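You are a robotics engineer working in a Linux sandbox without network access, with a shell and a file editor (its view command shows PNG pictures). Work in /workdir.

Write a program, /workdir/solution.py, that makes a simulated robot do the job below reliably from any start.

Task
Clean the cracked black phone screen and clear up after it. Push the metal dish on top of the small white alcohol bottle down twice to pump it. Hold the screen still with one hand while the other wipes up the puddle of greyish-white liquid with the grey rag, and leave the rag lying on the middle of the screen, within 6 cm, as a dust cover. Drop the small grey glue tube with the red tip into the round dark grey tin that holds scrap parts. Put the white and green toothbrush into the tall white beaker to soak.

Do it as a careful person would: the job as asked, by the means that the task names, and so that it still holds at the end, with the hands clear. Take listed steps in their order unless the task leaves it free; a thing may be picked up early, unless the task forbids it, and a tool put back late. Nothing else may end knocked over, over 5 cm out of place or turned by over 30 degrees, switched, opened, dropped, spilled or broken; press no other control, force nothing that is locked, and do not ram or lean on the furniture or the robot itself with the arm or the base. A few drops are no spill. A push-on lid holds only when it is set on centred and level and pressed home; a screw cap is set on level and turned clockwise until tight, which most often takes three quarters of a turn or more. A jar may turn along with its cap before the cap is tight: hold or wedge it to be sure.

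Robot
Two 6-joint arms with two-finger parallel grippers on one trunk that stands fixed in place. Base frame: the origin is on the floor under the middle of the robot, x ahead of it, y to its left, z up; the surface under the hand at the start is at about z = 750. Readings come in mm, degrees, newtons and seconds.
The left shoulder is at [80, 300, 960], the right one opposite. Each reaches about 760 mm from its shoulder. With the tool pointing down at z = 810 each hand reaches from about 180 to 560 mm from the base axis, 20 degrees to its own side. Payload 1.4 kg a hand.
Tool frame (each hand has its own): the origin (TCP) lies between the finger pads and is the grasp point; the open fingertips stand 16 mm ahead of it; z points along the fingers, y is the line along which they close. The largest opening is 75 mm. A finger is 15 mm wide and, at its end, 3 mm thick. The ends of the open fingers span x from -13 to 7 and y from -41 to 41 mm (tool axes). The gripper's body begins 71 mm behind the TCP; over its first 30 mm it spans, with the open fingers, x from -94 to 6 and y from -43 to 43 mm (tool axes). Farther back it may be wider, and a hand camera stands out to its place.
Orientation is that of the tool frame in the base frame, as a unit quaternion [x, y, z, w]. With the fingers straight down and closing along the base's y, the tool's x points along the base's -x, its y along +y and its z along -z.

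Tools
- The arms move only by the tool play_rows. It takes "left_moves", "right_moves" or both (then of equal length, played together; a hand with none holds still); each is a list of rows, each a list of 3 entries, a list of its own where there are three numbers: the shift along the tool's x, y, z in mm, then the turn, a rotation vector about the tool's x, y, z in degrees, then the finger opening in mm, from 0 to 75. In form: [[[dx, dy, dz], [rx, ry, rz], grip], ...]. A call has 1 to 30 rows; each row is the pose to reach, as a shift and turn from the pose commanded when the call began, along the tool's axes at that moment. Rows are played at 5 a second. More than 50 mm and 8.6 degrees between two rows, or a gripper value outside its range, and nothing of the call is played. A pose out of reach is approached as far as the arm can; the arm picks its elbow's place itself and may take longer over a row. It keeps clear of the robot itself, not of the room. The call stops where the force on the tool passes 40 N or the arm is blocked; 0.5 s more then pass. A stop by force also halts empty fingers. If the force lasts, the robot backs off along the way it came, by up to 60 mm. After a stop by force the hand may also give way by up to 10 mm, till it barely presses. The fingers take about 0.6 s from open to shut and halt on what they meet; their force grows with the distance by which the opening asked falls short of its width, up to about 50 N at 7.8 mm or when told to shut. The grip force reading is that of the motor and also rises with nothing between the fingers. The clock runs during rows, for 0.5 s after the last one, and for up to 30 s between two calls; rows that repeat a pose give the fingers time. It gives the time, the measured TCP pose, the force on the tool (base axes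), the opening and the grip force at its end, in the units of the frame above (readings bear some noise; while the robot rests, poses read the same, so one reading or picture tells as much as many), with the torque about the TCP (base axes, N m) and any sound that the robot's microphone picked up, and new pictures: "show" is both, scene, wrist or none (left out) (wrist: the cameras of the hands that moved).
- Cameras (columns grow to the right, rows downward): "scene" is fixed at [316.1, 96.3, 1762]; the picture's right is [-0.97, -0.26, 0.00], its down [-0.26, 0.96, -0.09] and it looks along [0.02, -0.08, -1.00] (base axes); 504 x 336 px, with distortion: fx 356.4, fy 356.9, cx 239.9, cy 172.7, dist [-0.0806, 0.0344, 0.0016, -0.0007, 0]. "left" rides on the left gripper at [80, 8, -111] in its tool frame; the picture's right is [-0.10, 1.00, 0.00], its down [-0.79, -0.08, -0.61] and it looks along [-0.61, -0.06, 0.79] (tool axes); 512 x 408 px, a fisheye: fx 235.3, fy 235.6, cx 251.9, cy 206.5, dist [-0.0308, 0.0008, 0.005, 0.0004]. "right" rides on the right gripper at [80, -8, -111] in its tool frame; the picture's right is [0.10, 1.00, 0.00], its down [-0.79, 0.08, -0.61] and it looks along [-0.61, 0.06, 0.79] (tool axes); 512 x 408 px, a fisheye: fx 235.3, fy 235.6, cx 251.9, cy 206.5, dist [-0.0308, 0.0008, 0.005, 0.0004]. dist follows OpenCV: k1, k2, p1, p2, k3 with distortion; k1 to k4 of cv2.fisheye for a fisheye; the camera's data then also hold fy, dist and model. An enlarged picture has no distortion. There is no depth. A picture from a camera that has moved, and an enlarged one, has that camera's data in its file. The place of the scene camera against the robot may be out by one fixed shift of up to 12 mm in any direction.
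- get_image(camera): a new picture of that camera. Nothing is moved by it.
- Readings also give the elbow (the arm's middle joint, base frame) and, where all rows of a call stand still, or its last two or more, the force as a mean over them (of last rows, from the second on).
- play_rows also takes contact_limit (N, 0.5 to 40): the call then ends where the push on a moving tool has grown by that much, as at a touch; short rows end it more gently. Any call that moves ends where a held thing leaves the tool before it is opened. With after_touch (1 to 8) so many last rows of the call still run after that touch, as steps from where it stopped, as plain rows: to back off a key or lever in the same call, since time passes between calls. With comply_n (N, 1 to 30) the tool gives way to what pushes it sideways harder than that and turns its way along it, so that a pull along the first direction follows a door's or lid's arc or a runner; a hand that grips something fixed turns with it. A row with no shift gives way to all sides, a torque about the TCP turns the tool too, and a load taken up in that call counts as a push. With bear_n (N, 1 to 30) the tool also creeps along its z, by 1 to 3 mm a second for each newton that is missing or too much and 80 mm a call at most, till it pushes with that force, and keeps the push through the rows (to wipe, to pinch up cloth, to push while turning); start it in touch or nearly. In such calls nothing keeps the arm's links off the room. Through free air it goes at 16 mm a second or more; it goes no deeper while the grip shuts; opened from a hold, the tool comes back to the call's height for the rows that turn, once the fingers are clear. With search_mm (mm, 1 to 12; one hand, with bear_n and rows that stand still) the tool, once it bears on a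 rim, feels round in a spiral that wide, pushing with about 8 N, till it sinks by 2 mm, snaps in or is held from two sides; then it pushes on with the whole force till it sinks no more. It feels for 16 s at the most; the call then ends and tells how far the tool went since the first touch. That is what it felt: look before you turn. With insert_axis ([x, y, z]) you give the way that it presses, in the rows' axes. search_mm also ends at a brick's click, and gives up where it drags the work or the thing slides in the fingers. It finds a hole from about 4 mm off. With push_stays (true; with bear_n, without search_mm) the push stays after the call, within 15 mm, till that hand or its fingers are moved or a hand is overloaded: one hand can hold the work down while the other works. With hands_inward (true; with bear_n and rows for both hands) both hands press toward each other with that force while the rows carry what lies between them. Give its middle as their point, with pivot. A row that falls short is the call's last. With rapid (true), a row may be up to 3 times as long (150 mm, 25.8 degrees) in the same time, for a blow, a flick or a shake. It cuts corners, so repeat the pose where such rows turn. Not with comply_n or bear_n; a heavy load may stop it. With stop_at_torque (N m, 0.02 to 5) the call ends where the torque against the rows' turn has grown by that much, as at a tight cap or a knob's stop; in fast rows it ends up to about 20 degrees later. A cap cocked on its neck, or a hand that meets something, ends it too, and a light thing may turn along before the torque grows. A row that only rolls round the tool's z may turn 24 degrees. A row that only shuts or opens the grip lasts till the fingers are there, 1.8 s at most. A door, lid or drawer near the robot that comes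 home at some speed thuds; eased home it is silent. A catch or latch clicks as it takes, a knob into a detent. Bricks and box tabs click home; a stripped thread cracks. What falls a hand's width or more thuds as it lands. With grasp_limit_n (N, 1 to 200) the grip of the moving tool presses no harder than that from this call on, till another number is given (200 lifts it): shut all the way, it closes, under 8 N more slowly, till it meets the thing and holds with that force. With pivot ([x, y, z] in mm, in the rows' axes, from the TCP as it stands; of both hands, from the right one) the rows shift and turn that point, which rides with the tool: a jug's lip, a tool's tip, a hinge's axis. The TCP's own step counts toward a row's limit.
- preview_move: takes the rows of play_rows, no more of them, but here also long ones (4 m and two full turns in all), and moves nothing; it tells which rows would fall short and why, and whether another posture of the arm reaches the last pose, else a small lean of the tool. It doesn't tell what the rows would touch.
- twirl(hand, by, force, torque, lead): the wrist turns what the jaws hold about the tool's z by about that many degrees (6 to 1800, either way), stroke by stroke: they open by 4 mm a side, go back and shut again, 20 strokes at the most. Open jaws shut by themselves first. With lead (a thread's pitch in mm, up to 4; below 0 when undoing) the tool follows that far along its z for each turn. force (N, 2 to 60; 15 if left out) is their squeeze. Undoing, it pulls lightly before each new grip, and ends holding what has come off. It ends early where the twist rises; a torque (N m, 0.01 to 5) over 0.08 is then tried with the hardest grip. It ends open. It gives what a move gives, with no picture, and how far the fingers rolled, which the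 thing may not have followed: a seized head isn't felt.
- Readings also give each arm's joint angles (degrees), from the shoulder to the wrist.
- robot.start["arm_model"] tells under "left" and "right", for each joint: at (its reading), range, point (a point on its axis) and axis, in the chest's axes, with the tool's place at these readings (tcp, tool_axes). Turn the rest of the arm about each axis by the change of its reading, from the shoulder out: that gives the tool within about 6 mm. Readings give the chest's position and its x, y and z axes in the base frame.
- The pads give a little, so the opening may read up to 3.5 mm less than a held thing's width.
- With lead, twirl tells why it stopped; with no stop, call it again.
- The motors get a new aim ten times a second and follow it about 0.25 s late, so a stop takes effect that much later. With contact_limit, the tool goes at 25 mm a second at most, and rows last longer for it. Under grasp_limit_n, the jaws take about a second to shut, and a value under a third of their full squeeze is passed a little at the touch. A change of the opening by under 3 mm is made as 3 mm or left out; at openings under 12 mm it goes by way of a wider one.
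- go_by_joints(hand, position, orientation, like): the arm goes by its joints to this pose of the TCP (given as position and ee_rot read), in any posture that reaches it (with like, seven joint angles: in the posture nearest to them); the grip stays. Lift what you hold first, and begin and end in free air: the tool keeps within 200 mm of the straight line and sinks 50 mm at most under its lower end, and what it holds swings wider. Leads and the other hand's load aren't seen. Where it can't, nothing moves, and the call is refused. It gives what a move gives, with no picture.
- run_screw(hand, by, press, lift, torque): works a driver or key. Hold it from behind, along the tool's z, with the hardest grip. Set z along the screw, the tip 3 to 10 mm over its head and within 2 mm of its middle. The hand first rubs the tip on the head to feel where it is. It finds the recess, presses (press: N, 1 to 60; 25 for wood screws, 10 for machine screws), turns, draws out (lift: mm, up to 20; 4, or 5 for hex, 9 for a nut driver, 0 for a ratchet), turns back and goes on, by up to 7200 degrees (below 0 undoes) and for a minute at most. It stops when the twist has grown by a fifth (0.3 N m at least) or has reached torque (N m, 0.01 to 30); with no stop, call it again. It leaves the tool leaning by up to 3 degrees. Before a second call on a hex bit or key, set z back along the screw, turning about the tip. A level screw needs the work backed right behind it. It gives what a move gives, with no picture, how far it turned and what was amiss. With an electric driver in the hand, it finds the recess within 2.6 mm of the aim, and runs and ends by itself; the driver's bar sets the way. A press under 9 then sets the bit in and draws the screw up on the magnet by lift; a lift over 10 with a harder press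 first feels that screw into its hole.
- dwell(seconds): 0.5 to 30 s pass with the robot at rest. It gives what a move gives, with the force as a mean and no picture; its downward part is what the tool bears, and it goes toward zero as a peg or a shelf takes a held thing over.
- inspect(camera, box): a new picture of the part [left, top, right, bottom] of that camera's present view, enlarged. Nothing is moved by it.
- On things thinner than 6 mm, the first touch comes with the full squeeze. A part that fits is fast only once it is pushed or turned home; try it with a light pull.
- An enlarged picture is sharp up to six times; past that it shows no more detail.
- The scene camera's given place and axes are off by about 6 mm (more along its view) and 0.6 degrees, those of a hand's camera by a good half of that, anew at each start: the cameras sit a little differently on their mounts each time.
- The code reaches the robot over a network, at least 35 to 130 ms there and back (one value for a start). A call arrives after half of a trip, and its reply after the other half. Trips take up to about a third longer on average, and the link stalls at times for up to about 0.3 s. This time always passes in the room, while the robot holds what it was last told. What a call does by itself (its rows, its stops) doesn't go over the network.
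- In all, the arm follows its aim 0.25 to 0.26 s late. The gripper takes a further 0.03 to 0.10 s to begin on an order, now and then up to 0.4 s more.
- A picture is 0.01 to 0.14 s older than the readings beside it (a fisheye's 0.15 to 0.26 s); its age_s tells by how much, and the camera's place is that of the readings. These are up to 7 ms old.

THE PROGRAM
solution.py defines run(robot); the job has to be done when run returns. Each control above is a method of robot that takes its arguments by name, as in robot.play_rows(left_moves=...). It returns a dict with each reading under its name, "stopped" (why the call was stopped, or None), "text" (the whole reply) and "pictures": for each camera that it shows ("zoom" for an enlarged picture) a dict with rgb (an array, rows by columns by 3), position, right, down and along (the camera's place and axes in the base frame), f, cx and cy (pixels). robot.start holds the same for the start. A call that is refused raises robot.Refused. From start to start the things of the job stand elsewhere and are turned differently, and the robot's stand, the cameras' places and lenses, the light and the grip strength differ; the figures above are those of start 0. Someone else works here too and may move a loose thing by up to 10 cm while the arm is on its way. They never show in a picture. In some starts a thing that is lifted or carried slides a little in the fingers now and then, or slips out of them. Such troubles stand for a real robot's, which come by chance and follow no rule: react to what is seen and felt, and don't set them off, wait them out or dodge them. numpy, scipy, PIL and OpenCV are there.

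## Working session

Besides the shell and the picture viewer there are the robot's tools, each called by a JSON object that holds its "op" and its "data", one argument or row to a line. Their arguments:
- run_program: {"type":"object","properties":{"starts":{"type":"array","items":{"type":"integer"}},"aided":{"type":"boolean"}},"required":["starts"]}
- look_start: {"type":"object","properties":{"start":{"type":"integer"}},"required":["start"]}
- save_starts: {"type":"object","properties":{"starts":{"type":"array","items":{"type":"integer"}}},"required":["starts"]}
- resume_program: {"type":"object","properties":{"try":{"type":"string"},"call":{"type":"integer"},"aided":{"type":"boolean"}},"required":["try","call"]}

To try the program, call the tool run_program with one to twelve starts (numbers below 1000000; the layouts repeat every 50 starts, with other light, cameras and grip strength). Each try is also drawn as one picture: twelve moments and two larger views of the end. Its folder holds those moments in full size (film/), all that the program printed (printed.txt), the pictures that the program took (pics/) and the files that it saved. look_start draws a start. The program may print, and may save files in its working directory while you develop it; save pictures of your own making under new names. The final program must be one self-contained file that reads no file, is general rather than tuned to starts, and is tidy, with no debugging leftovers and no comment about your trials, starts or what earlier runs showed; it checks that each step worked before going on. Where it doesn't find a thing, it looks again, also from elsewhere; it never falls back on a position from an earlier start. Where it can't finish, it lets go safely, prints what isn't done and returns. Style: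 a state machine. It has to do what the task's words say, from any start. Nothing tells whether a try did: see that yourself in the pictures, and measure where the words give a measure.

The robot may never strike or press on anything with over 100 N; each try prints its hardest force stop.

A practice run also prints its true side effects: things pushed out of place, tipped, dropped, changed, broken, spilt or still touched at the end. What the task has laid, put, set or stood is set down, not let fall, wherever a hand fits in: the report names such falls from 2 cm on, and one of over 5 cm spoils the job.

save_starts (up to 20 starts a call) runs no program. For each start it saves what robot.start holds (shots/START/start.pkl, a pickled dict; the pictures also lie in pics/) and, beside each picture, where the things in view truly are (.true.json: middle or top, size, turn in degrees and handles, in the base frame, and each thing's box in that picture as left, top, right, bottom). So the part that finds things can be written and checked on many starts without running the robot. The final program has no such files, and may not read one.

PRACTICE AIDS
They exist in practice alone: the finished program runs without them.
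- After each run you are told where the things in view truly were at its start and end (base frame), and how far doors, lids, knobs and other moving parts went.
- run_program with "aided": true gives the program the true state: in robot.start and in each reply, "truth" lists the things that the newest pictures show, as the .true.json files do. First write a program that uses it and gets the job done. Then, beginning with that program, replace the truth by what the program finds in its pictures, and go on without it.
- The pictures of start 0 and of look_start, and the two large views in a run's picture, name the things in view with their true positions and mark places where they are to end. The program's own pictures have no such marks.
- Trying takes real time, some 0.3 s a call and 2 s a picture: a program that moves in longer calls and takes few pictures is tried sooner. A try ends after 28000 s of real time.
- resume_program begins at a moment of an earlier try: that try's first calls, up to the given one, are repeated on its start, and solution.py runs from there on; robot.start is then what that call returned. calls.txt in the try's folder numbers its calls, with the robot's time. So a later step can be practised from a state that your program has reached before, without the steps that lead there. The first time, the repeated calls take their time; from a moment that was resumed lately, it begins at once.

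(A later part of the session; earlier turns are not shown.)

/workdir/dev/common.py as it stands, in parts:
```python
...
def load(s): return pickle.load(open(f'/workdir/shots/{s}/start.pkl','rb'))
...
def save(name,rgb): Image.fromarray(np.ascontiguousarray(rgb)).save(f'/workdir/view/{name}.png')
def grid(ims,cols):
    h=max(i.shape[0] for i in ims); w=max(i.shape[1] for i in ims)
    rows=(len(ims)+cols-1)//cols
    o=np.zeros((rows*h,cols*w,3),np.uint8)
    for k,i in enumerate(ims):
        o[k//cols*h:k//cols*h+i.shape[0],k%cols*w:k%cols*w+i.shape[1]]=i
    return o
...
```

```bash
cd /workdir; cat > solution.py <<'E'
import numpy as np, pickle, time
from scipy.spatial.transform import Rotation as Rot
LOG=[]
def pose(r,h): return np.array(r[h+'_position'],float), Rot.from_quat(r[h+'_ee_rot']).as_matrix()
def frame(yaw,tilt=0,lean=0,roll=0):
    return (Rot.from_euler('z',yaw,degrees=True)*Rot.from_euler('y',-tilt,degrees=True)*Rot.from_euler('x',lean,degrees=True)).as_matrix()@np.diag([-1.,1,-1])@Rot.from_euler('z',roll,degrees=True).as_matrix()
def project(cam,P):
    P=np.asarray(P,float); d=P-np.asarray(cam['position'],float)
    x=d@np.asarray(cam['right']); y=d@np.asarray(cam['down']); z=d@np.asarray(cam['along']); k=cam['dist']
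    u=x/z; v=y/z; r2=u*u+v*v; g=1+r2*(k[0]+r2*(k[1]+r2*k[4]))
    return np.stack([cam['cx']+cam['f']*u*g,cam['cy']+cam['fy']*v*g],-1)
class B:
    def __init__(s,robot): s.r=robot; s.last=robot.start; s.grip={'left':75,'right':75}
    def rows(s,h,p,R,grip=None,step=35,n=None):
        p0,R0=pose(s.last,h)
        if grip is not None: s.grip[h]=grip
        d=R0.T@(np.array(p)-p0); w=Rot.from_matrix(R0.T@R).as_rotvec(degrees=True)
        n=n or int(max(np.linalg.norm(d)/step,np.linalg.norm(w)/7,1)+1)
        return [[list(d*k/n),list(w*k/n),s.grip[h]] for k in range(1,n+1)]
    def move(s,h,p,R,grip=None,step=35,tag=None,**kw):
        s.last=s.r.play_rows(**{h+'_moves':s.rows(h,p,R,grip,step)},**kw)
        q,Q=pose(s.last,h)
        print(h,'to',np.round(p),'err',np.round(q-p,1),np.round(Rot.from_matrix(Q@R.T).as_rotvec(degrees=True),1),'F',s.last[h+'_wrist_force'],'J',s.last[h+'_joint angles'],s.last['stopped'],s.last['time_s'])
        if tag:
            s.last=s.r.dwell(seconds=.5)
            r=s.r.get_image(camera=h); LOG.append((tag,h,s.last,r))
        return s.last
def run(robot):
    b=B(robot); LOG.append(('start',None,robot.start,robot.start))
    T={t['name']:t for t in robot.start['truth']}
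    c=lambda n,dx=0,dy=0,z=850: np.array([T[n]['centre'][0]+dx,T[n]['centre'][1]+dy,z])
    b.move('left',[230,320,980],frame(0),tag='park')
    b.move('right',[230,-380,980],frame(0),tag='park')
    r=robot.get_image(camera='scene'); LOG.append(('scene',None,b.last,r)); cam=r['pictures']['scene']
    X,Y=np.meshgrid(np.arange(230,800,20.),np.arange(-380,400,20.))
    uv=project(cam,np.stack([X.ravel(),Y.ravel(),0*X.ravel()+752],-1))
    w,h=168,112
    lo=np.clip(uv.min(0),0,None); hi=np.minimum(uv.max(0),[504,336])
    nx=int(np.ceil((hi[0]-lo[0]-10)/(w-10))); ny=int(np.ceil((hi[1]-lo[1]-10)/(h-10)))
    for x in np.linspace(lo[0],hi[0]-w,nx):
        for y in np.linspace(lo[1],hi[1]-h,ny):
            if ((uv[:,0]>x+10)&(uv[:,0]<x+w-10)&(uv[:,1]>y+10)&(uv[:,1]<y+h-10)).sum()>10:
                r=robot.inspect(camera='scene',box=[int(x),int(y),int(x+w),int(y+h)]); LOG.append(('tile',None,b.last,r))
    b.move('left',c('scrap tin',z=900),frame(0),tag='tin')
    y=(T['small glue tube']['yaw']+20+90)%180-90-20
    b.move('left',c('small glue tube',z=850),frame(y),tag='tube')
    b.move('left',c('small glue tube',z=815),frame(y),grip=30,tag='tube')
    b.move('left',c('small glue tube',z=880),frame(0),grip=0)
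    b.move('left',c('cracked phone screen',0,60,z=830),frame(0,0,-30),tag='screen')
    b.move('left',c('cracked phone screen',0,60,z=790),frame(0,0,-30),tag='screen')
    b.move('left',c('cracked phone screen',80,120,z=960),frame(-20,20))
    d=c('alcohol dish',-60,30,z=980); yaw=np.degrees(np.arctan2(d[1]-300,d[0]-60))
    b.move('left',d,frame(yaw,55,0,0),tag='dish')
    b.move('left',d,frame(yaw,55,0,90),tag='dish')
    b.move('left',d+[30,-10,-40],frame(yaw,55,0,90),tag='dish')
    b.move('left',[400,200,1000],frame(0))
    b.move('left',[230,320,980],frame(0),grip=75)
    b.move('right',c('grey cleaning rag',z=880),frame(0),tag='rag')
    b.move('right',c('grey cleaning rag',z=820),frame(0),tag='rag')
    b.move('right',c('cracked phone screen',0,-25,z=820),frame(0,0,15),tag='screen')
    b.move('right',c('cleaning brush',z=850),frame(45),tag='brush')
    b.move('right',c('cleaning brush',z=800),frame(45),grip=34,tag='brush')
    b.move('right',c('cleaning brush',-20,80,z=830),frame(110),tag='brush')
    b.move('right',c('cleaning brush',-20,80,z=860),frame(20))
    b.move('right',c('cleaning brush',-20,40,z=830),frame(-60,-20),tag='brush')
    b.move('right',c('cleaning brush',0,80,z=1000),frame(20,20))
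    d=c('waste water beaker',z=1000); yaw=np.degrees(np.arctan2(d[1]+300,d[0]-60))
    b.move('right',d,frame(yaw,55),grip=14,tag='beaker')
    b.move('right',d-[0,0,60],frame(yaw,55),tag='beaker')
    r=robot.get_image(camera='scene'); LOG.append(('scene2',None,b.last,r))
    pickle.dump(LOG,open('log.pkl','wb'))
E
```

```text
(no output)
```

{"op": "run_program", "data": {
  "starts": [5,9,22],
  "aided": true
}}

```text
start 5: the program ran to its end; ended at 74 s after 71 calls; force stops 0; side effects: none; picture: runs/005_start5/film.png
truly, at the start (base frame, mm): alcohol dish middle [625.0, 125.0, 843.0], slid to -0.0 (shut 0.0, open 7.0); grey cleaning rag middle [283.0, -99.0, 767.0], its own corners [[252.0, -85.0, 762.0], [267.0, -73.0, 756.0], [258.0, -84.0, 756.0], [260.0, -99.0, 755.0]], 30% lying open; cracked phone screen middle [297.0, 13.0, 754.0], turned -93.0 degrees; small glue tube middle [275.0, 238.0, 754.0], turned -64.0 degrees; scrap tin middle [350.0, 285.0, 768.0], turned -90.0 degrees; cleaning brush middle [408.0, -124.0, 761.0], turned 45.0 degrees; waste water beaker middle [515.0, 120.0, 811.0], turned -90.0 degrees; dead camera module middle [358.0, 285.0, 757.0], turned -70.0 degrees; dead camera module middle [350.0, 302.0, 757.0], turned -90.0 degrees; dead camera module middle [350.0, 268.0, 757.0], turned -50.0 degrees; heat switch middle [300.0, -375.0, 811.0], turned to -9.0 degrees (shut -9.0, open 9.0); flux syringe middle [380.0, -217.0, 759.0], turned 26.0 degrees; double wipe sachet middle [438.0, 231.0, 751.0], turned -74.0 degrees; star precision screwdriver middle [500.0, -295.0, 755.0], turned -6.0 degrees; flip phone lid middle [496.0, 282.0, 764.0], turned to -0.0 degrees (shut 0.0, open 160.0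); flat precision screwdriver middle [505.0, -322.0, 755.0], turned 3.0 degrees
truly, at the end (base frame, mm): alcohol dish middle [625.0, 125.0, 843.0], slid to -0.0 (shut 0.0, open 7.0); grey cleaning rag middle [283.0, -99.0, 767.0], its own corners [[252.0, -85.0, 762.0], [267.0, -73.0, 756.0], [258.0, -84.0, 756.0], [260.0, -99.0, 755.0]], 30% lying open; cracked phone screen middle [297.0, 13.0, 754.0], turned -93.0 degrees; small glue tube middle [275.0, 238.0, 754.0], turned -64.0 degrees; scrap tin middle [350.0, 285.0, 768.0], turned -90.0 degrees; cleaning brush middle [408.0, -124.0, 761.0], turned 45.0 degrees; waste water beaker middle [515.0, 120.0, 811.0], turned -90.0 degrees; alcohol dispenser middle [625.0, 125.0, 790.0], turned -90.0 degrees; earpiece speaker middle [473.0, 135.0, 754.0], turned -93.0 degrees; vibration motor middle [452.0, 120.0, 754.0], turned -90.0 degrees; jewelled lens ring middle [450.0, 137.0, 754.0], turned -90.0 degrees; shield can middle [442.0, 127.0, 753.0], turned -90.0 degrees; gasket scrap middle [427.0, 153.0, 755.0], turned -90.0 degrees; plastic opening pick middle [447.0, 73.0, 754.0], turned -5.0 degrees; charging cable middle [553.0, 221.0, 756.0]; plastic opening pick middle [442.0, 71.0, 753.0], turned -30.0 degrees
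truly, parts that move: alcohol dish slides from 0 (shut) to 7 (open) mm: -0 at the start, -0 to -0 on the way, -0 at the end; heat switch turns from -9 (shut) to 9 (open) degrees: -9 at the start, -9 to -9 on the way, -9 at the end; flip phone lid turns from 0 (shut) to 160 (open) degrees: -0 at the start, -0 to -0 on the way, -0 at the end; vacuum switch turns from -9 (shut) to 9 (open) degrees: -9 at the start, -9 to -9 on the way, -9 at the end; tweezer leaf turns from 0 (shut) to 3 (open) degrees: -0 at the start, -0 to -0 on the way, -0 at the end; temperature dial turns from 0 (shut) to 270 (open) degrees: -0 at the start, -0 to -0 on the way, -0 at the end; microscope head slides from 0 (shut) to 30 (open) mm: 30 at the start, 30 to 30 on the way, 30 at the end
6, 21.2, 64.4, 30.6] None 19.6
left to [297.  73. 790.] err [ 3.2 -2.6  4.2] [-0.5 -0.8  0.1] F [0.5, -0.2, 3.8] J [27.3, 25.0, 0.0, 127.7, 11.5, 63.6, 30.9] None 21.8
left to [377. 133. 960.] err [ 0.5  0.6 -9.5] [-0.1  1.9  0. ] F [-1.9, 1.8, -3.0] J [27.5, 11.9, 0.0, 97.8, 52.2, 91.7, 7.4] None 24.7
left to [565. 155. 980.] err [-3.1 -2.2  8.1] [-0.1 -0.5 -0.2] F [0.2, -1.1, 0.5] J [16.5, 18.3, 0.0, 96.9, 9.3, 90.3, 0.0] None 26.5
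left to [565. 155. 980.] err [ 3.2  0.8 -7.8] [0. 1. 0.] F [5.8, -0.7, -1.0] J [22.1, 18.4, 0.0, 108.0, -0.3, 94.8, -86.2] None 30.9
left to [595. 145. 940.] err [-5.7  1.4  4.1] [-0.1 -0.4 -0. ] F [-6.7, 3.7, 1.1] J [22.3, 25.3, 0.0, 106.5, -7.2, 95.1, -86.6] None 33.1
left to [ 400  200 1000] err [10.6 -3.7 -4.2] [ 0.1 -1.8 -0.7] F [4.6, -1.1, 0.7] J [15.0, 30.4, 0.0, 62.0, 85.9, 90.5, 14.3] None 38.2
left to [230 320 980] err [-5.9 -1.4 10.3] [0.3 1.3 0.5] F [4.7, -0.9, 2.0] J [-4.8, -12.6, 0.0, 113.7, 80.2, 90.5, -4.3] None 40.4
right to [283. -99. 880.] err [-6.9 -2.5  2.3] [0.3 0.6 0.1] F [-4.0, -4.8, 0.3] J [37.1, 16.2, 0.0, 108.8, 55.3, 89.4, 37.0] None 42.8
right to [283. -99. 820.] err [4.9 3.6 4.7] [ 0.6 -0.7  0. ] F [-0.5, 0.1, 2.7] J [37.0, 23.4, 0.0, 113.3, 42.5, 90.0, 37.0] None 45.0
right to [297. -12. 820.] err [-0.9 -5.4 -4.6] [-1.3  0.2  0.1] F [-4.2, -4.5, 0.8] J [40.9, 29.6, 0.0, 107.9, 33.7, 79.5, 41.7] None 47.4
right to [ 408. -124.  850.] err [-0.5  4.3  2.7] [ 0.7 -0.2 -0.3] F [-6.6, -2.7, -0.9] J [28.9, 39.9, 0.0, 79.8, 59.9, 89.4, -15.8] None 50.6
right to [ 408. -124.  800.] err [2.9 1.4 1.2] [ 0.4 -0.1  0. ] F [0.8, 1.4, 1.4] J [28.5, 44.6, 0.0, 84.0, 51.1, 89.7, -16.5] None 52.7
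right to [388. -44. 830.] err [ -2.6  -5.2 -14.4] [-1.2  0.9 -0. ] F [1.1, -0.7, -2.4] J [43.3, 43.0, 0.0, 83.5, 55.0, 90.2, -66.6] None 56.5
right to [388. -44. 860.] err [-1.7  2.   1.7] [ 0.  -0.1  0.7] F [4.4, 3.6, -0.4] J [36.7, 45.7, 0.0, 67.7, 66.5, 90.0, 16.0] None 60.9
right to [388. -84. 830.] err [ 0.4 -0.6  1.4] [-0.  -0.2  0.2] F [0.1, 0.8, -0.7] J [19.1, 38.1, 0.0, 94.3, 51.4, 70.5, 78.2] None 63.9
right to [ 408.  -44. 1000.] err [ 0.6 -0.7 -3.6] [ 0.1  0.4 -1. ] F [-1.4, -0.7, -4.4] J [36.7, 28.6, 0.0, 64.6, 68.0, 95.7, 16.9] None 68.3
right to [ 515.  120. 1000.] err [-2.  -3.1  9.3] [-0.2 -0.3 -0. ] F [-6.4, -7.9, -2.9] J [42.7, 40.7, 0.0, 57.9, 26.2, 90.1, -0.3] None 70.3
right to [515. 120. 940.] err [4.1 2.5 7.8] [ 0.8 -1.  -0.1] F [3.5, 5.0, 2.0] J [42.6, 42.6, 0.0, 69.7, 11.3, 90.0, -0.1] None 72.4

start 9: the program ran to its end; ended at 74 s after 71 calls; force stops 0; side effects: none; picture: runs/005_start9/film.png
truly, at the start (base frame, mm): alcohol dish middle [725.0, 25.0, 843.0], slid to -0.0 (shut 0.0, open 7.0); grey cleaning rag middle [383.0, -199.0, 767.0], its own corners [[352.0, -185.0, 762.0], [367.0, -173.0, 756.0], [358.0, -184.0, 756.0], [360.0, -199.0, 755.0]], 30% lying open; cracked phone screen middle [397.0, -87.0, 754.0], turned -93.0 degrees; small glue tube middle [404.0, 112.0, 754.0], turned -3.0 degrees; scrap tin middle [450.0, 185.0, 768.0], turned -90.0 degrees; cleaning brush middle [508.0, -224.0, 761.0], turned 45.0 degrees; waste water beaker middle [615.0, 20.0, 811.0], turned -90.0 degrees; tweezer leaf middle [439.0, -279.0, 757.0], turned to -0.0 degrees (shut 0.0, open 3.0); black tweezers middle [437.0, -282.0, 754.0], turned -132.0 degrees; cross precision screwdriver middle [487.0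, -290.0, 759.0], turned 26.0 degrees; flux syringe middle [480.0, -317.0, 759.0], turned 26.0 degrees; flux brush middle [502.0, -294.0, 756.0], turned 26.0 degrees; steel probe middle [498.0, -274.0, 755.0], turned 18.0 degrees; dead camera module middle [450.0, 202.0, 757.0], turned -90.0 degrees; nylon pry stick middle [502.0, -260.0, 754.0], turned 26.0 degrees; dead camera module middle [458.0, 185.0, 757.0], turned -70.0 degrees
truly, at the end (base frame, mm): alcohol dish middle [725.0, 25.0, 843.0], slid to -0.0 (shut 0.0, open 7.0); grey cleaning rag middle [383.0, -199.0, 767.0], its own corners [[352.0, -185.0, 762.0], [367.0, -173.0, 756.0], [358.0, -184.0, 756.0], [360.0, -199.0, 755.0]], 30% lying open; cracked phone screen middle [397.0, -87.0, 754.0], turned -93.0 degrees; small glue tube middle [404.0, 112.0, 754.0], turned -3.0 degrees; scrap tin middle [450.0, 185.0, 768.0], turned -90.0 degrees; cleaning brush middle [508.0, -224.0, 761.0], turned 45.0 degrees; waste water beaker middle [615.0, 20.0, 811.0], turned -90.0 degrees; alcohol dispenser middle [725.0, 25.0, 790.0], turned -90.0 degrees; earpiece speaker middle [573.0, 35.0, 754.0], turned -93.0 degrees; tiny screw middle [600.0, -29.0, 754.0], turned -90.0 degrees; tiny screw middle [611.0, -37.0, 754.0], turned -40.0 degrees; tiny screw middle [622.0, -45.0, 754.0], turned 10.0 degrees; vibration motor middle [552.0, 20.0, 754.0], turned -90.0 degrees; jewelled lens ring middle [550.0, 37.0, 754.0], turned -90.0 degrees; shield can middle [542.0, 27.0, 753.0], turned -90.0 degrees; plastic opening pick middle [547.0, -27.0, 754.0], turned -5.0 degrees
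truly, parts that move: alcohol dish slides from 0 (shut) to 7 (open) mm: -0 at the start, -0 to -0 on the way, -0 at the end; tweezer leaf turns from 0 (shut) to 3 (open) degrees: -0 at the start, -0 to -0 on the way, -0 at the end; heat switch turns from -9 (shut) to 9 (open) degrees: -9 at the start, -9 to -9 on the way, -9 at the end; vacuum switch turns from -9 (shut) to 9 (open) degrees: -9 at the start, -9 to -9 on the way, -9 at the end; microscope head slides from 0 (shut) to 30 (open) mm: 30 at the start, 30 to 30 on the way, 30 at the end; temperature dial turns from 0 (shut) to 270 (open) degrees: -0 at the start, -0 to -0 on the way, -0 at the end; flip phone lid turns from 0 (shut) to 160 (open) degrees: -0 at the start, -0 to -0 on the way, -0 at the end; focus knob turns from 0 (shut) to 270 (open) degrees: 269.8 at the start, 269.8 to 269.8 on the way, 269.8 at the end
to [397. -27. 790.] err [-1.8 -0.9  1. ] [-0.3 -0.1  0.1] F [-0.5, 1.0, 2.4] J [32.8, 47.3, 0.0, 88.4, 26.6, 65.0, 36.8] None 20.7
left to [477.  33. 960.] err [-0.9 -0.5 -0.8] [-0.7  0.5  0.3] F [-5.6, 3.0, -3.9] J [32.9, 45.7, 0.0, 45.1, 69.6, 93.8, 12.7] None 23.8
left to [665.  55. 980.] err [ 0.1 -4.9  1.6] [ 0.7 -0.  -0.3] F [8.2, -2.8, 2.2] J [22.6, 54.6, 0.0, 39.4, 31.3, 90.5, -0.4] None 25.6
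left to [665.  55. 980.] err [  1.7   2.7 -17.9] [ 0.4  1.8 -0.1] F [7.7, -3.3, 0.4] J [26.5, 46.9, 0.0, 64.7, 15.3, 93.4, -87.1] None 30.1
left to [695.  45. 940.] err [-0.1 -0.4 18. ] [-0.8 -1.6  0. ] F [-12.4, 5.9, -1.5] J [26.5, 54.1, 0.0, 55.3, 13.8, 93.6, -87.5] None 32.4
left to [ 400  200 1000] err [ 1.7 -2.2 -7.3] [ 0.7  0.3 -0.8] F [1.4, -1.4, -1.2] J [15.2, 30.4, 0.0, 63.2, 87.0, 90.6, 14.4] None 37.9
left to [230 320 980] err [-3.2 -0.7  5.2] [ 0.3 -0.1  0.8] F [3.2, -0.5, 2.8] J [-5.1, -13.3, 0.0, 115.1, 78.1, 90.3, -4.3] None 39.9
right to [ 383. -199.  880.] err [-2.2 -0.7  3.6] [0.3 0.3 0.1] F [-7.5, -1.9, -0.7] J [15.2, 26.5, 0.0, 94.0, 59.7, 89.5, 15.1] None 42.1
right to [ 383. -199.  820.] err [4.7 1.4 2.8] [ 0.6 -0.3  0. ] F [-1.2, -0.1, 1.4] J [15.2, 32.3, 0.0, 99.8, 47.3, 89.5, 15.2] None 44.4
right to [ 397. -112.  820.] err [-4.9 -4.1 -3.2] [-0.5  0.5 -0.1] F [-7.1, -3.4, 0.3] J [20.7, 36.2, 0.0, 96.4, 42.5, 76.4, 21.3] None 46.9
right to [ 508. -224.  850.] err [-1.   6.3  2.9] [ 0.6 -0.4 -0.3] F [-11.7, -2.2, -1.7] J [13.1, 55.5, 0.0, 51.8, 72.2, 89.4, -31.5] None 50.1
right to [ 508. -224.  800.] err [2.7 0.2 3. ] [-0.1 -0.4  0.3] F [0.1, 0.3, 1.9] J [12.6, 58.7, 0.0, 57.4, 63.6, 90.2, -32.6] None 52.4
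right to [ 488. -144.  830.] err [ -3.6  -2.1 -13.4] [-0.4  1.4 -0.3] F [6.5, 2.7, -0.9] J [25.4, 49.1, 0.0, 72.2, 60.2, 89.8, -84.3] None 56.4
right to [ 488. -144.  860.] err [-1.2  1.1  7.4] [ 0.4 -0.7  0.7] F [-4.5, -2.1, -1.0] J [20.2, 57.9, 0.0, 44.2, 77.2, 89.9, -0.5] None 60.9
right to [ 488. -184.  830.] err [-0.6 -0.6 -7.2] [-0.6  0.7 -0. ] F [9.1, 1.4, -0.3] J [3.8, 59.2, 0.0, 57.9, 72.8, 72.7, 62.5] None 63.9
right to [ 508. -144. 1000.] err [-0.9 -2.7  1. ] [ 0.7  0.3 -0.7] F [-8.6, -2.6, -5.3] J [18.6, 41.3, 0.0, 43.2, 75.6, 89.2, -0.3] None 68.6
right to [ 615.   20. 1000.] err [-1.4 -2.8 10. ] [-0.2 -0.5 -0. ] F [-12.4, -7.2, -4.5] J [29.9, 48.6, 0.0, 44.1, 32.0, 90.2, -0.3] None 70.4
right to [615.  20. 940.] err [ 0.7  2.1 -2. ] [-0.3 -0.2  0.2] F [4.1, 2.0, 2.9] J [30.2, 48.9, 0.0, 59.9, 16.1, 90.3, -0.3] None 72.9

start 22: the program ran to its end; ended at 72 s after 69 calls; force stops 0; side effects: none; picture: runs/005_start22/film.png
truly, at the start (base frame, mm): alcohol dish middle [625.0, 75.0, 843.0], slid to -0.0 (shut 0.0, open 7.0); grey cleaning rag middle [283.0, -149.0, 767.0], its own corners [[252.0, -135.0, 762.0], [267.0, -123.0, 756.0], [258.0, -134.0, 756.0], [260.0, -149.0, 755.0]], 30% lying open; cracked phone screen middle [297.0, -37.0, 754.0], turned -93.0 degrees; small glue tube middle [383.0, 154.0, 754.0], turned 116.0 degrees; scrap tin middle [292.0, 212.0, 768.0], turned 88.0 degrees; cleaning brush middle [408.0, -174.0, 761.0], turned 45.0 degrees; waste water beaker middle [515.0, 70.0, 811.0], turned -90.0 degrees; flux syringe middle [380.0, -267.0, 759.0], turned 26.0 degrees; cross precision screwdriver middle [387.0, -240.0, 759.0], turned 26.0 degrees; flux brush middle [402.0, -244.0, 756.0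], turned 26.0 degrees; steel probe middle [398.0, -224.0, 755.0], turned 18.0 degrees; tweezer leaf middle [339.0, -229.0, 757.0], turned to -0.0 degrees (shut 0.0, open 3.0); nylon pry stick middle [402.0, -210.0, 754.0], turned 26.0 degrees; black tweezers middle [337.0, -232.0, 754.0], turned -132.0 degrees; star precision screwdriver middle [500.0, -345.0, 755.0], turned -6.0 degrees; flip phone lid middle [496.0, 232.0, 764.0], turned to -0.0 degrees (shut 0.0, open 160.0)
truly, at the end (base frame, mm): alcohol dish middle [625.0, 75.0, 843.0], slid to -0.0 (shut 0.0, open 7.0); grey cleaning rag middle [283.0, -149.0, 767.0], its own corners [[252.0, -135.0, 762.0], [267.0, -123.0, 756.0], [258.0, -134.0, 756.0], [260.0, -149.0, 755.0]], 30% lying open; cracked phone screen middle [297.0, -37.0, 754.0], turned -93.0 degrees; small glue tube middle [383.0, 154.0, 754.0], turned 116.0 degrees; scrap tin middle [292.0, 212.0, 768.0], turned 88.0 degrees; cleaning brush middle [408.0, -174.0, 761.0], turned 45.0 degrees; waste water beaker middle [515.0, 70.0, 811.0], turned -90.0 degrees; alcohol dispenser middle [625.0, 75.0, 790.0], turned -90.0 degrees; earpiece speaker middle [473.0, 85.0, 754.0], turned -93.0 degrees; vibration motor middle [452.0, 70.0, 754.0], turned -90.0 degrees; jewelled lens ring middle [450.0, 87.0, 754.0], turned -90.0 degrees; shield can middle [442.0, 77.0, 753.0], turned -90.0 degrees; old glue string middle [447.0, 39.0, 754.0], turned -90.0 degrees; plastic opening pick middle [447.0, 23.0, 754.0], turned -5.0 degrees; gasket scrap middle [427.0, 103.0, 755.0], turned -90.0 degrees; plastic opening pick middle [442.0, 21.0, 753.0], turned -30.0 degrees
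truly, parts that move: alcohol dish slides from 0 (shut) to 7 (open) mm: -0 at the start, -0 to -0 on the way, -0 at the end; tweezer leaf turns from 0 (shut) to 3 (open) degrees: -0 at the start, -0 to -0 on the way, -0 at the end; flip phone lid turns from 0 (shut) to 160 (open) degrees: -0 at the start, -0 to -0 on the way, -0 at the end; heat switch turns from -9 (shut) to 9 (open) degrees: -9 at the start, -9 to -9 on the way, -9 at the end; vacuum switch turns from -9 (shut) to 9 (open) degrees: -9 at the start, -9 to -9 on the way, -9 at the end; temperature dial turns from 0 (shut) to 270 (open) degrees: -0 at the start, -0 to -0 on the way, -0 at the end; microscope head slides from 0 (shut) to 30 (open) mm: 30 at the start, 30 to 30 on the way, 30 at the end; focus knob turns from 0 (shut) to 270 (open) degrees: 269.8 at the start, 269.8 to 269.8 on the way, 269.8 at the end
, 38.2] None 19.3
left to [297.  23. 790.] err [ 2.8 -4.3  5.8] [-0.6 -0.9  0.2] F [-3.4, 1.6, 2.7] J [34.9, 28.2, 0.0, 122.2, 10.1, 65.9, 39.1] None 21.4
left to [377.  83. 960.] err [-1.4  0.9 -8.8] [0.1 1.2 0.1] F [-3.9, 4.0, -2.9] J [34.7, 16.6, 0.0, 91.7, 53.3, 94.4, 14.1] None 24.3
left to [565. 105. 980.] err [-2.9 -4.9  4.5] [ 0.1 -0.  -0. ] F [-3.2, -0.2, 1.2] J [21.9, 22.5, 0.0, 91.7, 10.9, 90.7, 0.4] None 26.1
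left to [565. 105. 980.] err [ 4.4  2.5 -3.9] [-0.1  0.3 -0.3] F [4.5, -2.5, 2.0] J [26.6, 21.0, 0.0, 104.0, 0.3, 94.2, -86.8] None 30.4
left to [595.  95. 940.] err [-3.   1.6  3.7] [-0.1  0.  -0.2] F [-7.9, 2.7, 0.6] J [26.6, 28.8, 0.0, 100.7, -4.5, 94.3, -86.9] None 32.5
left to [ 400  200 1000] err [ 3.8 -0.9 -3.4] [ 0.6 -0.2 -0.7] F [7.7, -1.8, 2.4] J [14.9, 30.3, 0.0, 62.2, 87.5, 90.7, 14.2] None 37.7
left to [230 320 980] err [-2.7 -1.   2.1] [-0.1 -0.5  0.5] F [4.1, 0.5, 2.9] J [-5.3, -13.6, 0.0, 115.9, 77.1, 89.9, -4.8] None 39.7
right to [ 283. -149.  880.] err [-1.9 -4.1  2.7] [0.5 0.2 0.3] F [-5.1, -3.3, -0.8] J [28.8, 10.9, 0.0, 115.3, 53.8, 89.6, 28.5] None 41.9
right to [ 283. -149.  820.] err [4.  3.1 3.8] [ 0.7 -0.7 -0.2] F [-0.3, -1.0, 1.6] J [29.5, 18.2, 0.0, 121.0, 39.9, 89.7, 29.7] None 43.9
right to [297. -62. 820.] err [-3.2 -1.7 -2.8] [-1.3  0.2 -0.1] F [-2.8, -2.3, 1.3] J [35.2, 24.0, 0.0, 116.0, 32.2, 78.7, 36.1] None 46.2
right to [ 408. -174.  850.] err [ 0.3  3.9 -1.3] [ 0.8  0.1 -0.2] F [-9.0, -3.0, 0.0] J [22.6, 35.6, 0.0, 88.0, 56.2, 89.1, -22.2] None 49.3
right to [ 408. -174.  800.] err [3.7 1.5 4.8] [ 0.1 -0.2  0.1] F [0.2, 1.2, 1.2] J [22.5, 40.0, 0.0, 91.3, 48.4, 90.1, -22.6] None 51.9
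right to [388. -94. 830.] err [ -1.6  -6.2 -11.2] [-0.7  0.8 -0.5] F [1.2, 0.3, -0.2] J [37.8, 35.8, 0.0, 95.2, 50.1, 90.1, -71.7] None 55.6
right to [388. -94. 860.] err [-3.2  2.6  2.2] [0.1 0.  0.7] F [-1.1, -0.8, -1.0] J [31.5, 38.6, 0.0, 79.7, 61.6, 89.9, 10.6] None 59.9
right to [ 388. -134.  830.] err [-0.5 -0.4 -2. ] [-0.4  0.   0.5] F [-1.2, 0.9, -0.5] J [12.3, 36.7, 0.0, 97.7, 52.2, 71.5, 70.8] None 62.8
right to [ 408.  -94. 1000.] err [ 0.1 -2.3 -3.3] [ 0.4  0.7 -0.9] F [0.0, -0.4, -2.6] J [30.5, 21.0, 0.0, 75.5, 64.2, 93.3, 10.9] None 67.1
right to [ 515.   70. 1000.] err [-1.1 -3.5 10.8] [-0.  -0.7 -0.4] F [-6.1, -5.5, -1.9] J [39.1, 31.4, 0.0, 72.9, 20.1, 90.5, -0.2] None 68.8
right to [515.  70. 940.] err [3.8 5.7 6.2] [ 0.4 -1.   0.1] F [3.9, 4.4, 2.1] J [39.4, 35.3, 0.0, 81.8, 6.8, 90.2, -0.2] None 71.2
```

```bash
ls /workdir/runs
```

```text
002_start1
004_start0
005_start22
005_start5
005_start9
```

```bash
cd /workdir/dev; cat > vis.py <<'E'
import cv2
import numpy as np
from scipy import ndimage
from scipy.optimize import least_squares
from scipy.spatial.transform import Rotation

TABLE_Z = 750.0
MAT_Z = 753.0


class View:
    """A picture together with the camera that took it."""

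    def __init__(self, picture):
        self.rgb = np.ascontiguousarray(picture["rgb"])
        self.position = np.array(picture["position"], float)
        axes = np.array([picture["right"], picture["down"], picture["along"]], float).T
        self.axes = Rotation.from_matrix(axes).as_matrix()
        self.focal = np.array([picture["f"], picture.get("fy", picture["f"])], float)
        self.centre = np.array([picture["cx"], picture["cy"]], float)
        self.model = picture.get("model")
        self.dist = picture.get("dist")
        self.usable = np.ones(self.rgb.shape[:2], np.uint8)

    def bend(self, x, y, z):
        k = self.dist
        if self.model == "fisheye":
            r = np.hypot(x, y) + 1e-9
            t = np.arctan2(r, z)
            s = t * t
            gain = t * (1 + s * (k[0] + s * (k[1] + s * (k[2] + s * k[3])))) / r
            return x * gain, y * gain
        z = np.maximum(z, 1e-3)
        u, v = x / z, y / z
        if self.model is None:
            return u, v
        s = np.minimum(u * u + v * v, 2.0)
        gain = 1 + s * (k[0] + s * (k[1] + s * k[4]))
        return (u * gain + 2 * k[2] * u * v + k[3] * (s + 2 * u * u),
                v * gain + 2 * k[3] * u * v + k[2] * (s + 2 * v * v))

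    def project(self, points):
        local = (np.asarray(points, float) - self.position) @ self.axes
        return np.stack(self.bend(local[..., 0], local[..., 1], local[..., 2]), -1) * self.focal + self.centre

    def onto(self, points, z):
        """Where the lines of sight through these points meet the level z."""
        ray = np.asarray(points, float) - self.position
        return self.position + ray * ((z - self.position[2]) / ray[..., 2:3])

    def sample(self, points):
        pixels = np.clip(self.project(points), -100, 2000).astype(np.float32)
        rgb = cv2.remap(self.rgb, pixels, None, cv2.INTER_LINEAR, borderMode=cv2.BORDER_REPLICATE)
        return rgb, cv2.remap(self.usable, pixels, None, cv2.INTER_NEAREST) > 0


class Plan:
    """A picture of a level plane from straight above: rows run along x, columns along y."""

    def __init__(self, views, low, high, z, step):
        self.low, self.z, self.step = np.array(low, float), z, step
        x, y = np.meshgrid(np.arange(low[0], high[0], step), np.arange(low[1], high[1], step), indexing="ij")
        self.points = np.stack([x, y, np.full_like(x, z)], -1)
        self.rgb = np.zeros(x.shape + (3,), np.uint8)
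        self.seen = np.zeros(x.shape, bool)
        for view in views:
            rgb, seen = view.sample(self.points)
            self.rgb[seen] = rgb[seen]
            self.seen |= seen

    def place(self, cells):
        cells = np.asarray(cells, float)
        return np.concatenate([self.low + cells * self.step, np.full(cells.shape[:-1] + (1,), self.z)], -1)

    def cell(self, points):
        return (np.asarray(points, float)[..., :2] - self.low) / self.step
E
cat > a4.py <<'E'
from common import *
from vis import *
ims=[]
for s in [5,9,22]:
    L=pickle.load(open(f'../runs/005_start{s}/log.pkl','rb'))
    V=[View(list(r['pictures'].values())[0]) for t,h,l,r in L if t in('scene','tile')]
    print(len(V))
    P=Plan(V,(200,-420),(800,420),752,1.)
    ims.append(P.rgb[::-1,::-1])
    if s==9:
        H=[r['pictures'][h]['rgb'] for t,h,l,r in L if h]
        save('g2',cv2.resize(grid(H,5),None,fx=.7,fy=.7,interpolation=cv2.INTER_AREA))
save('g1',grid(ims,2))
E
python3 a4.py
```

```text
7
7
5
```

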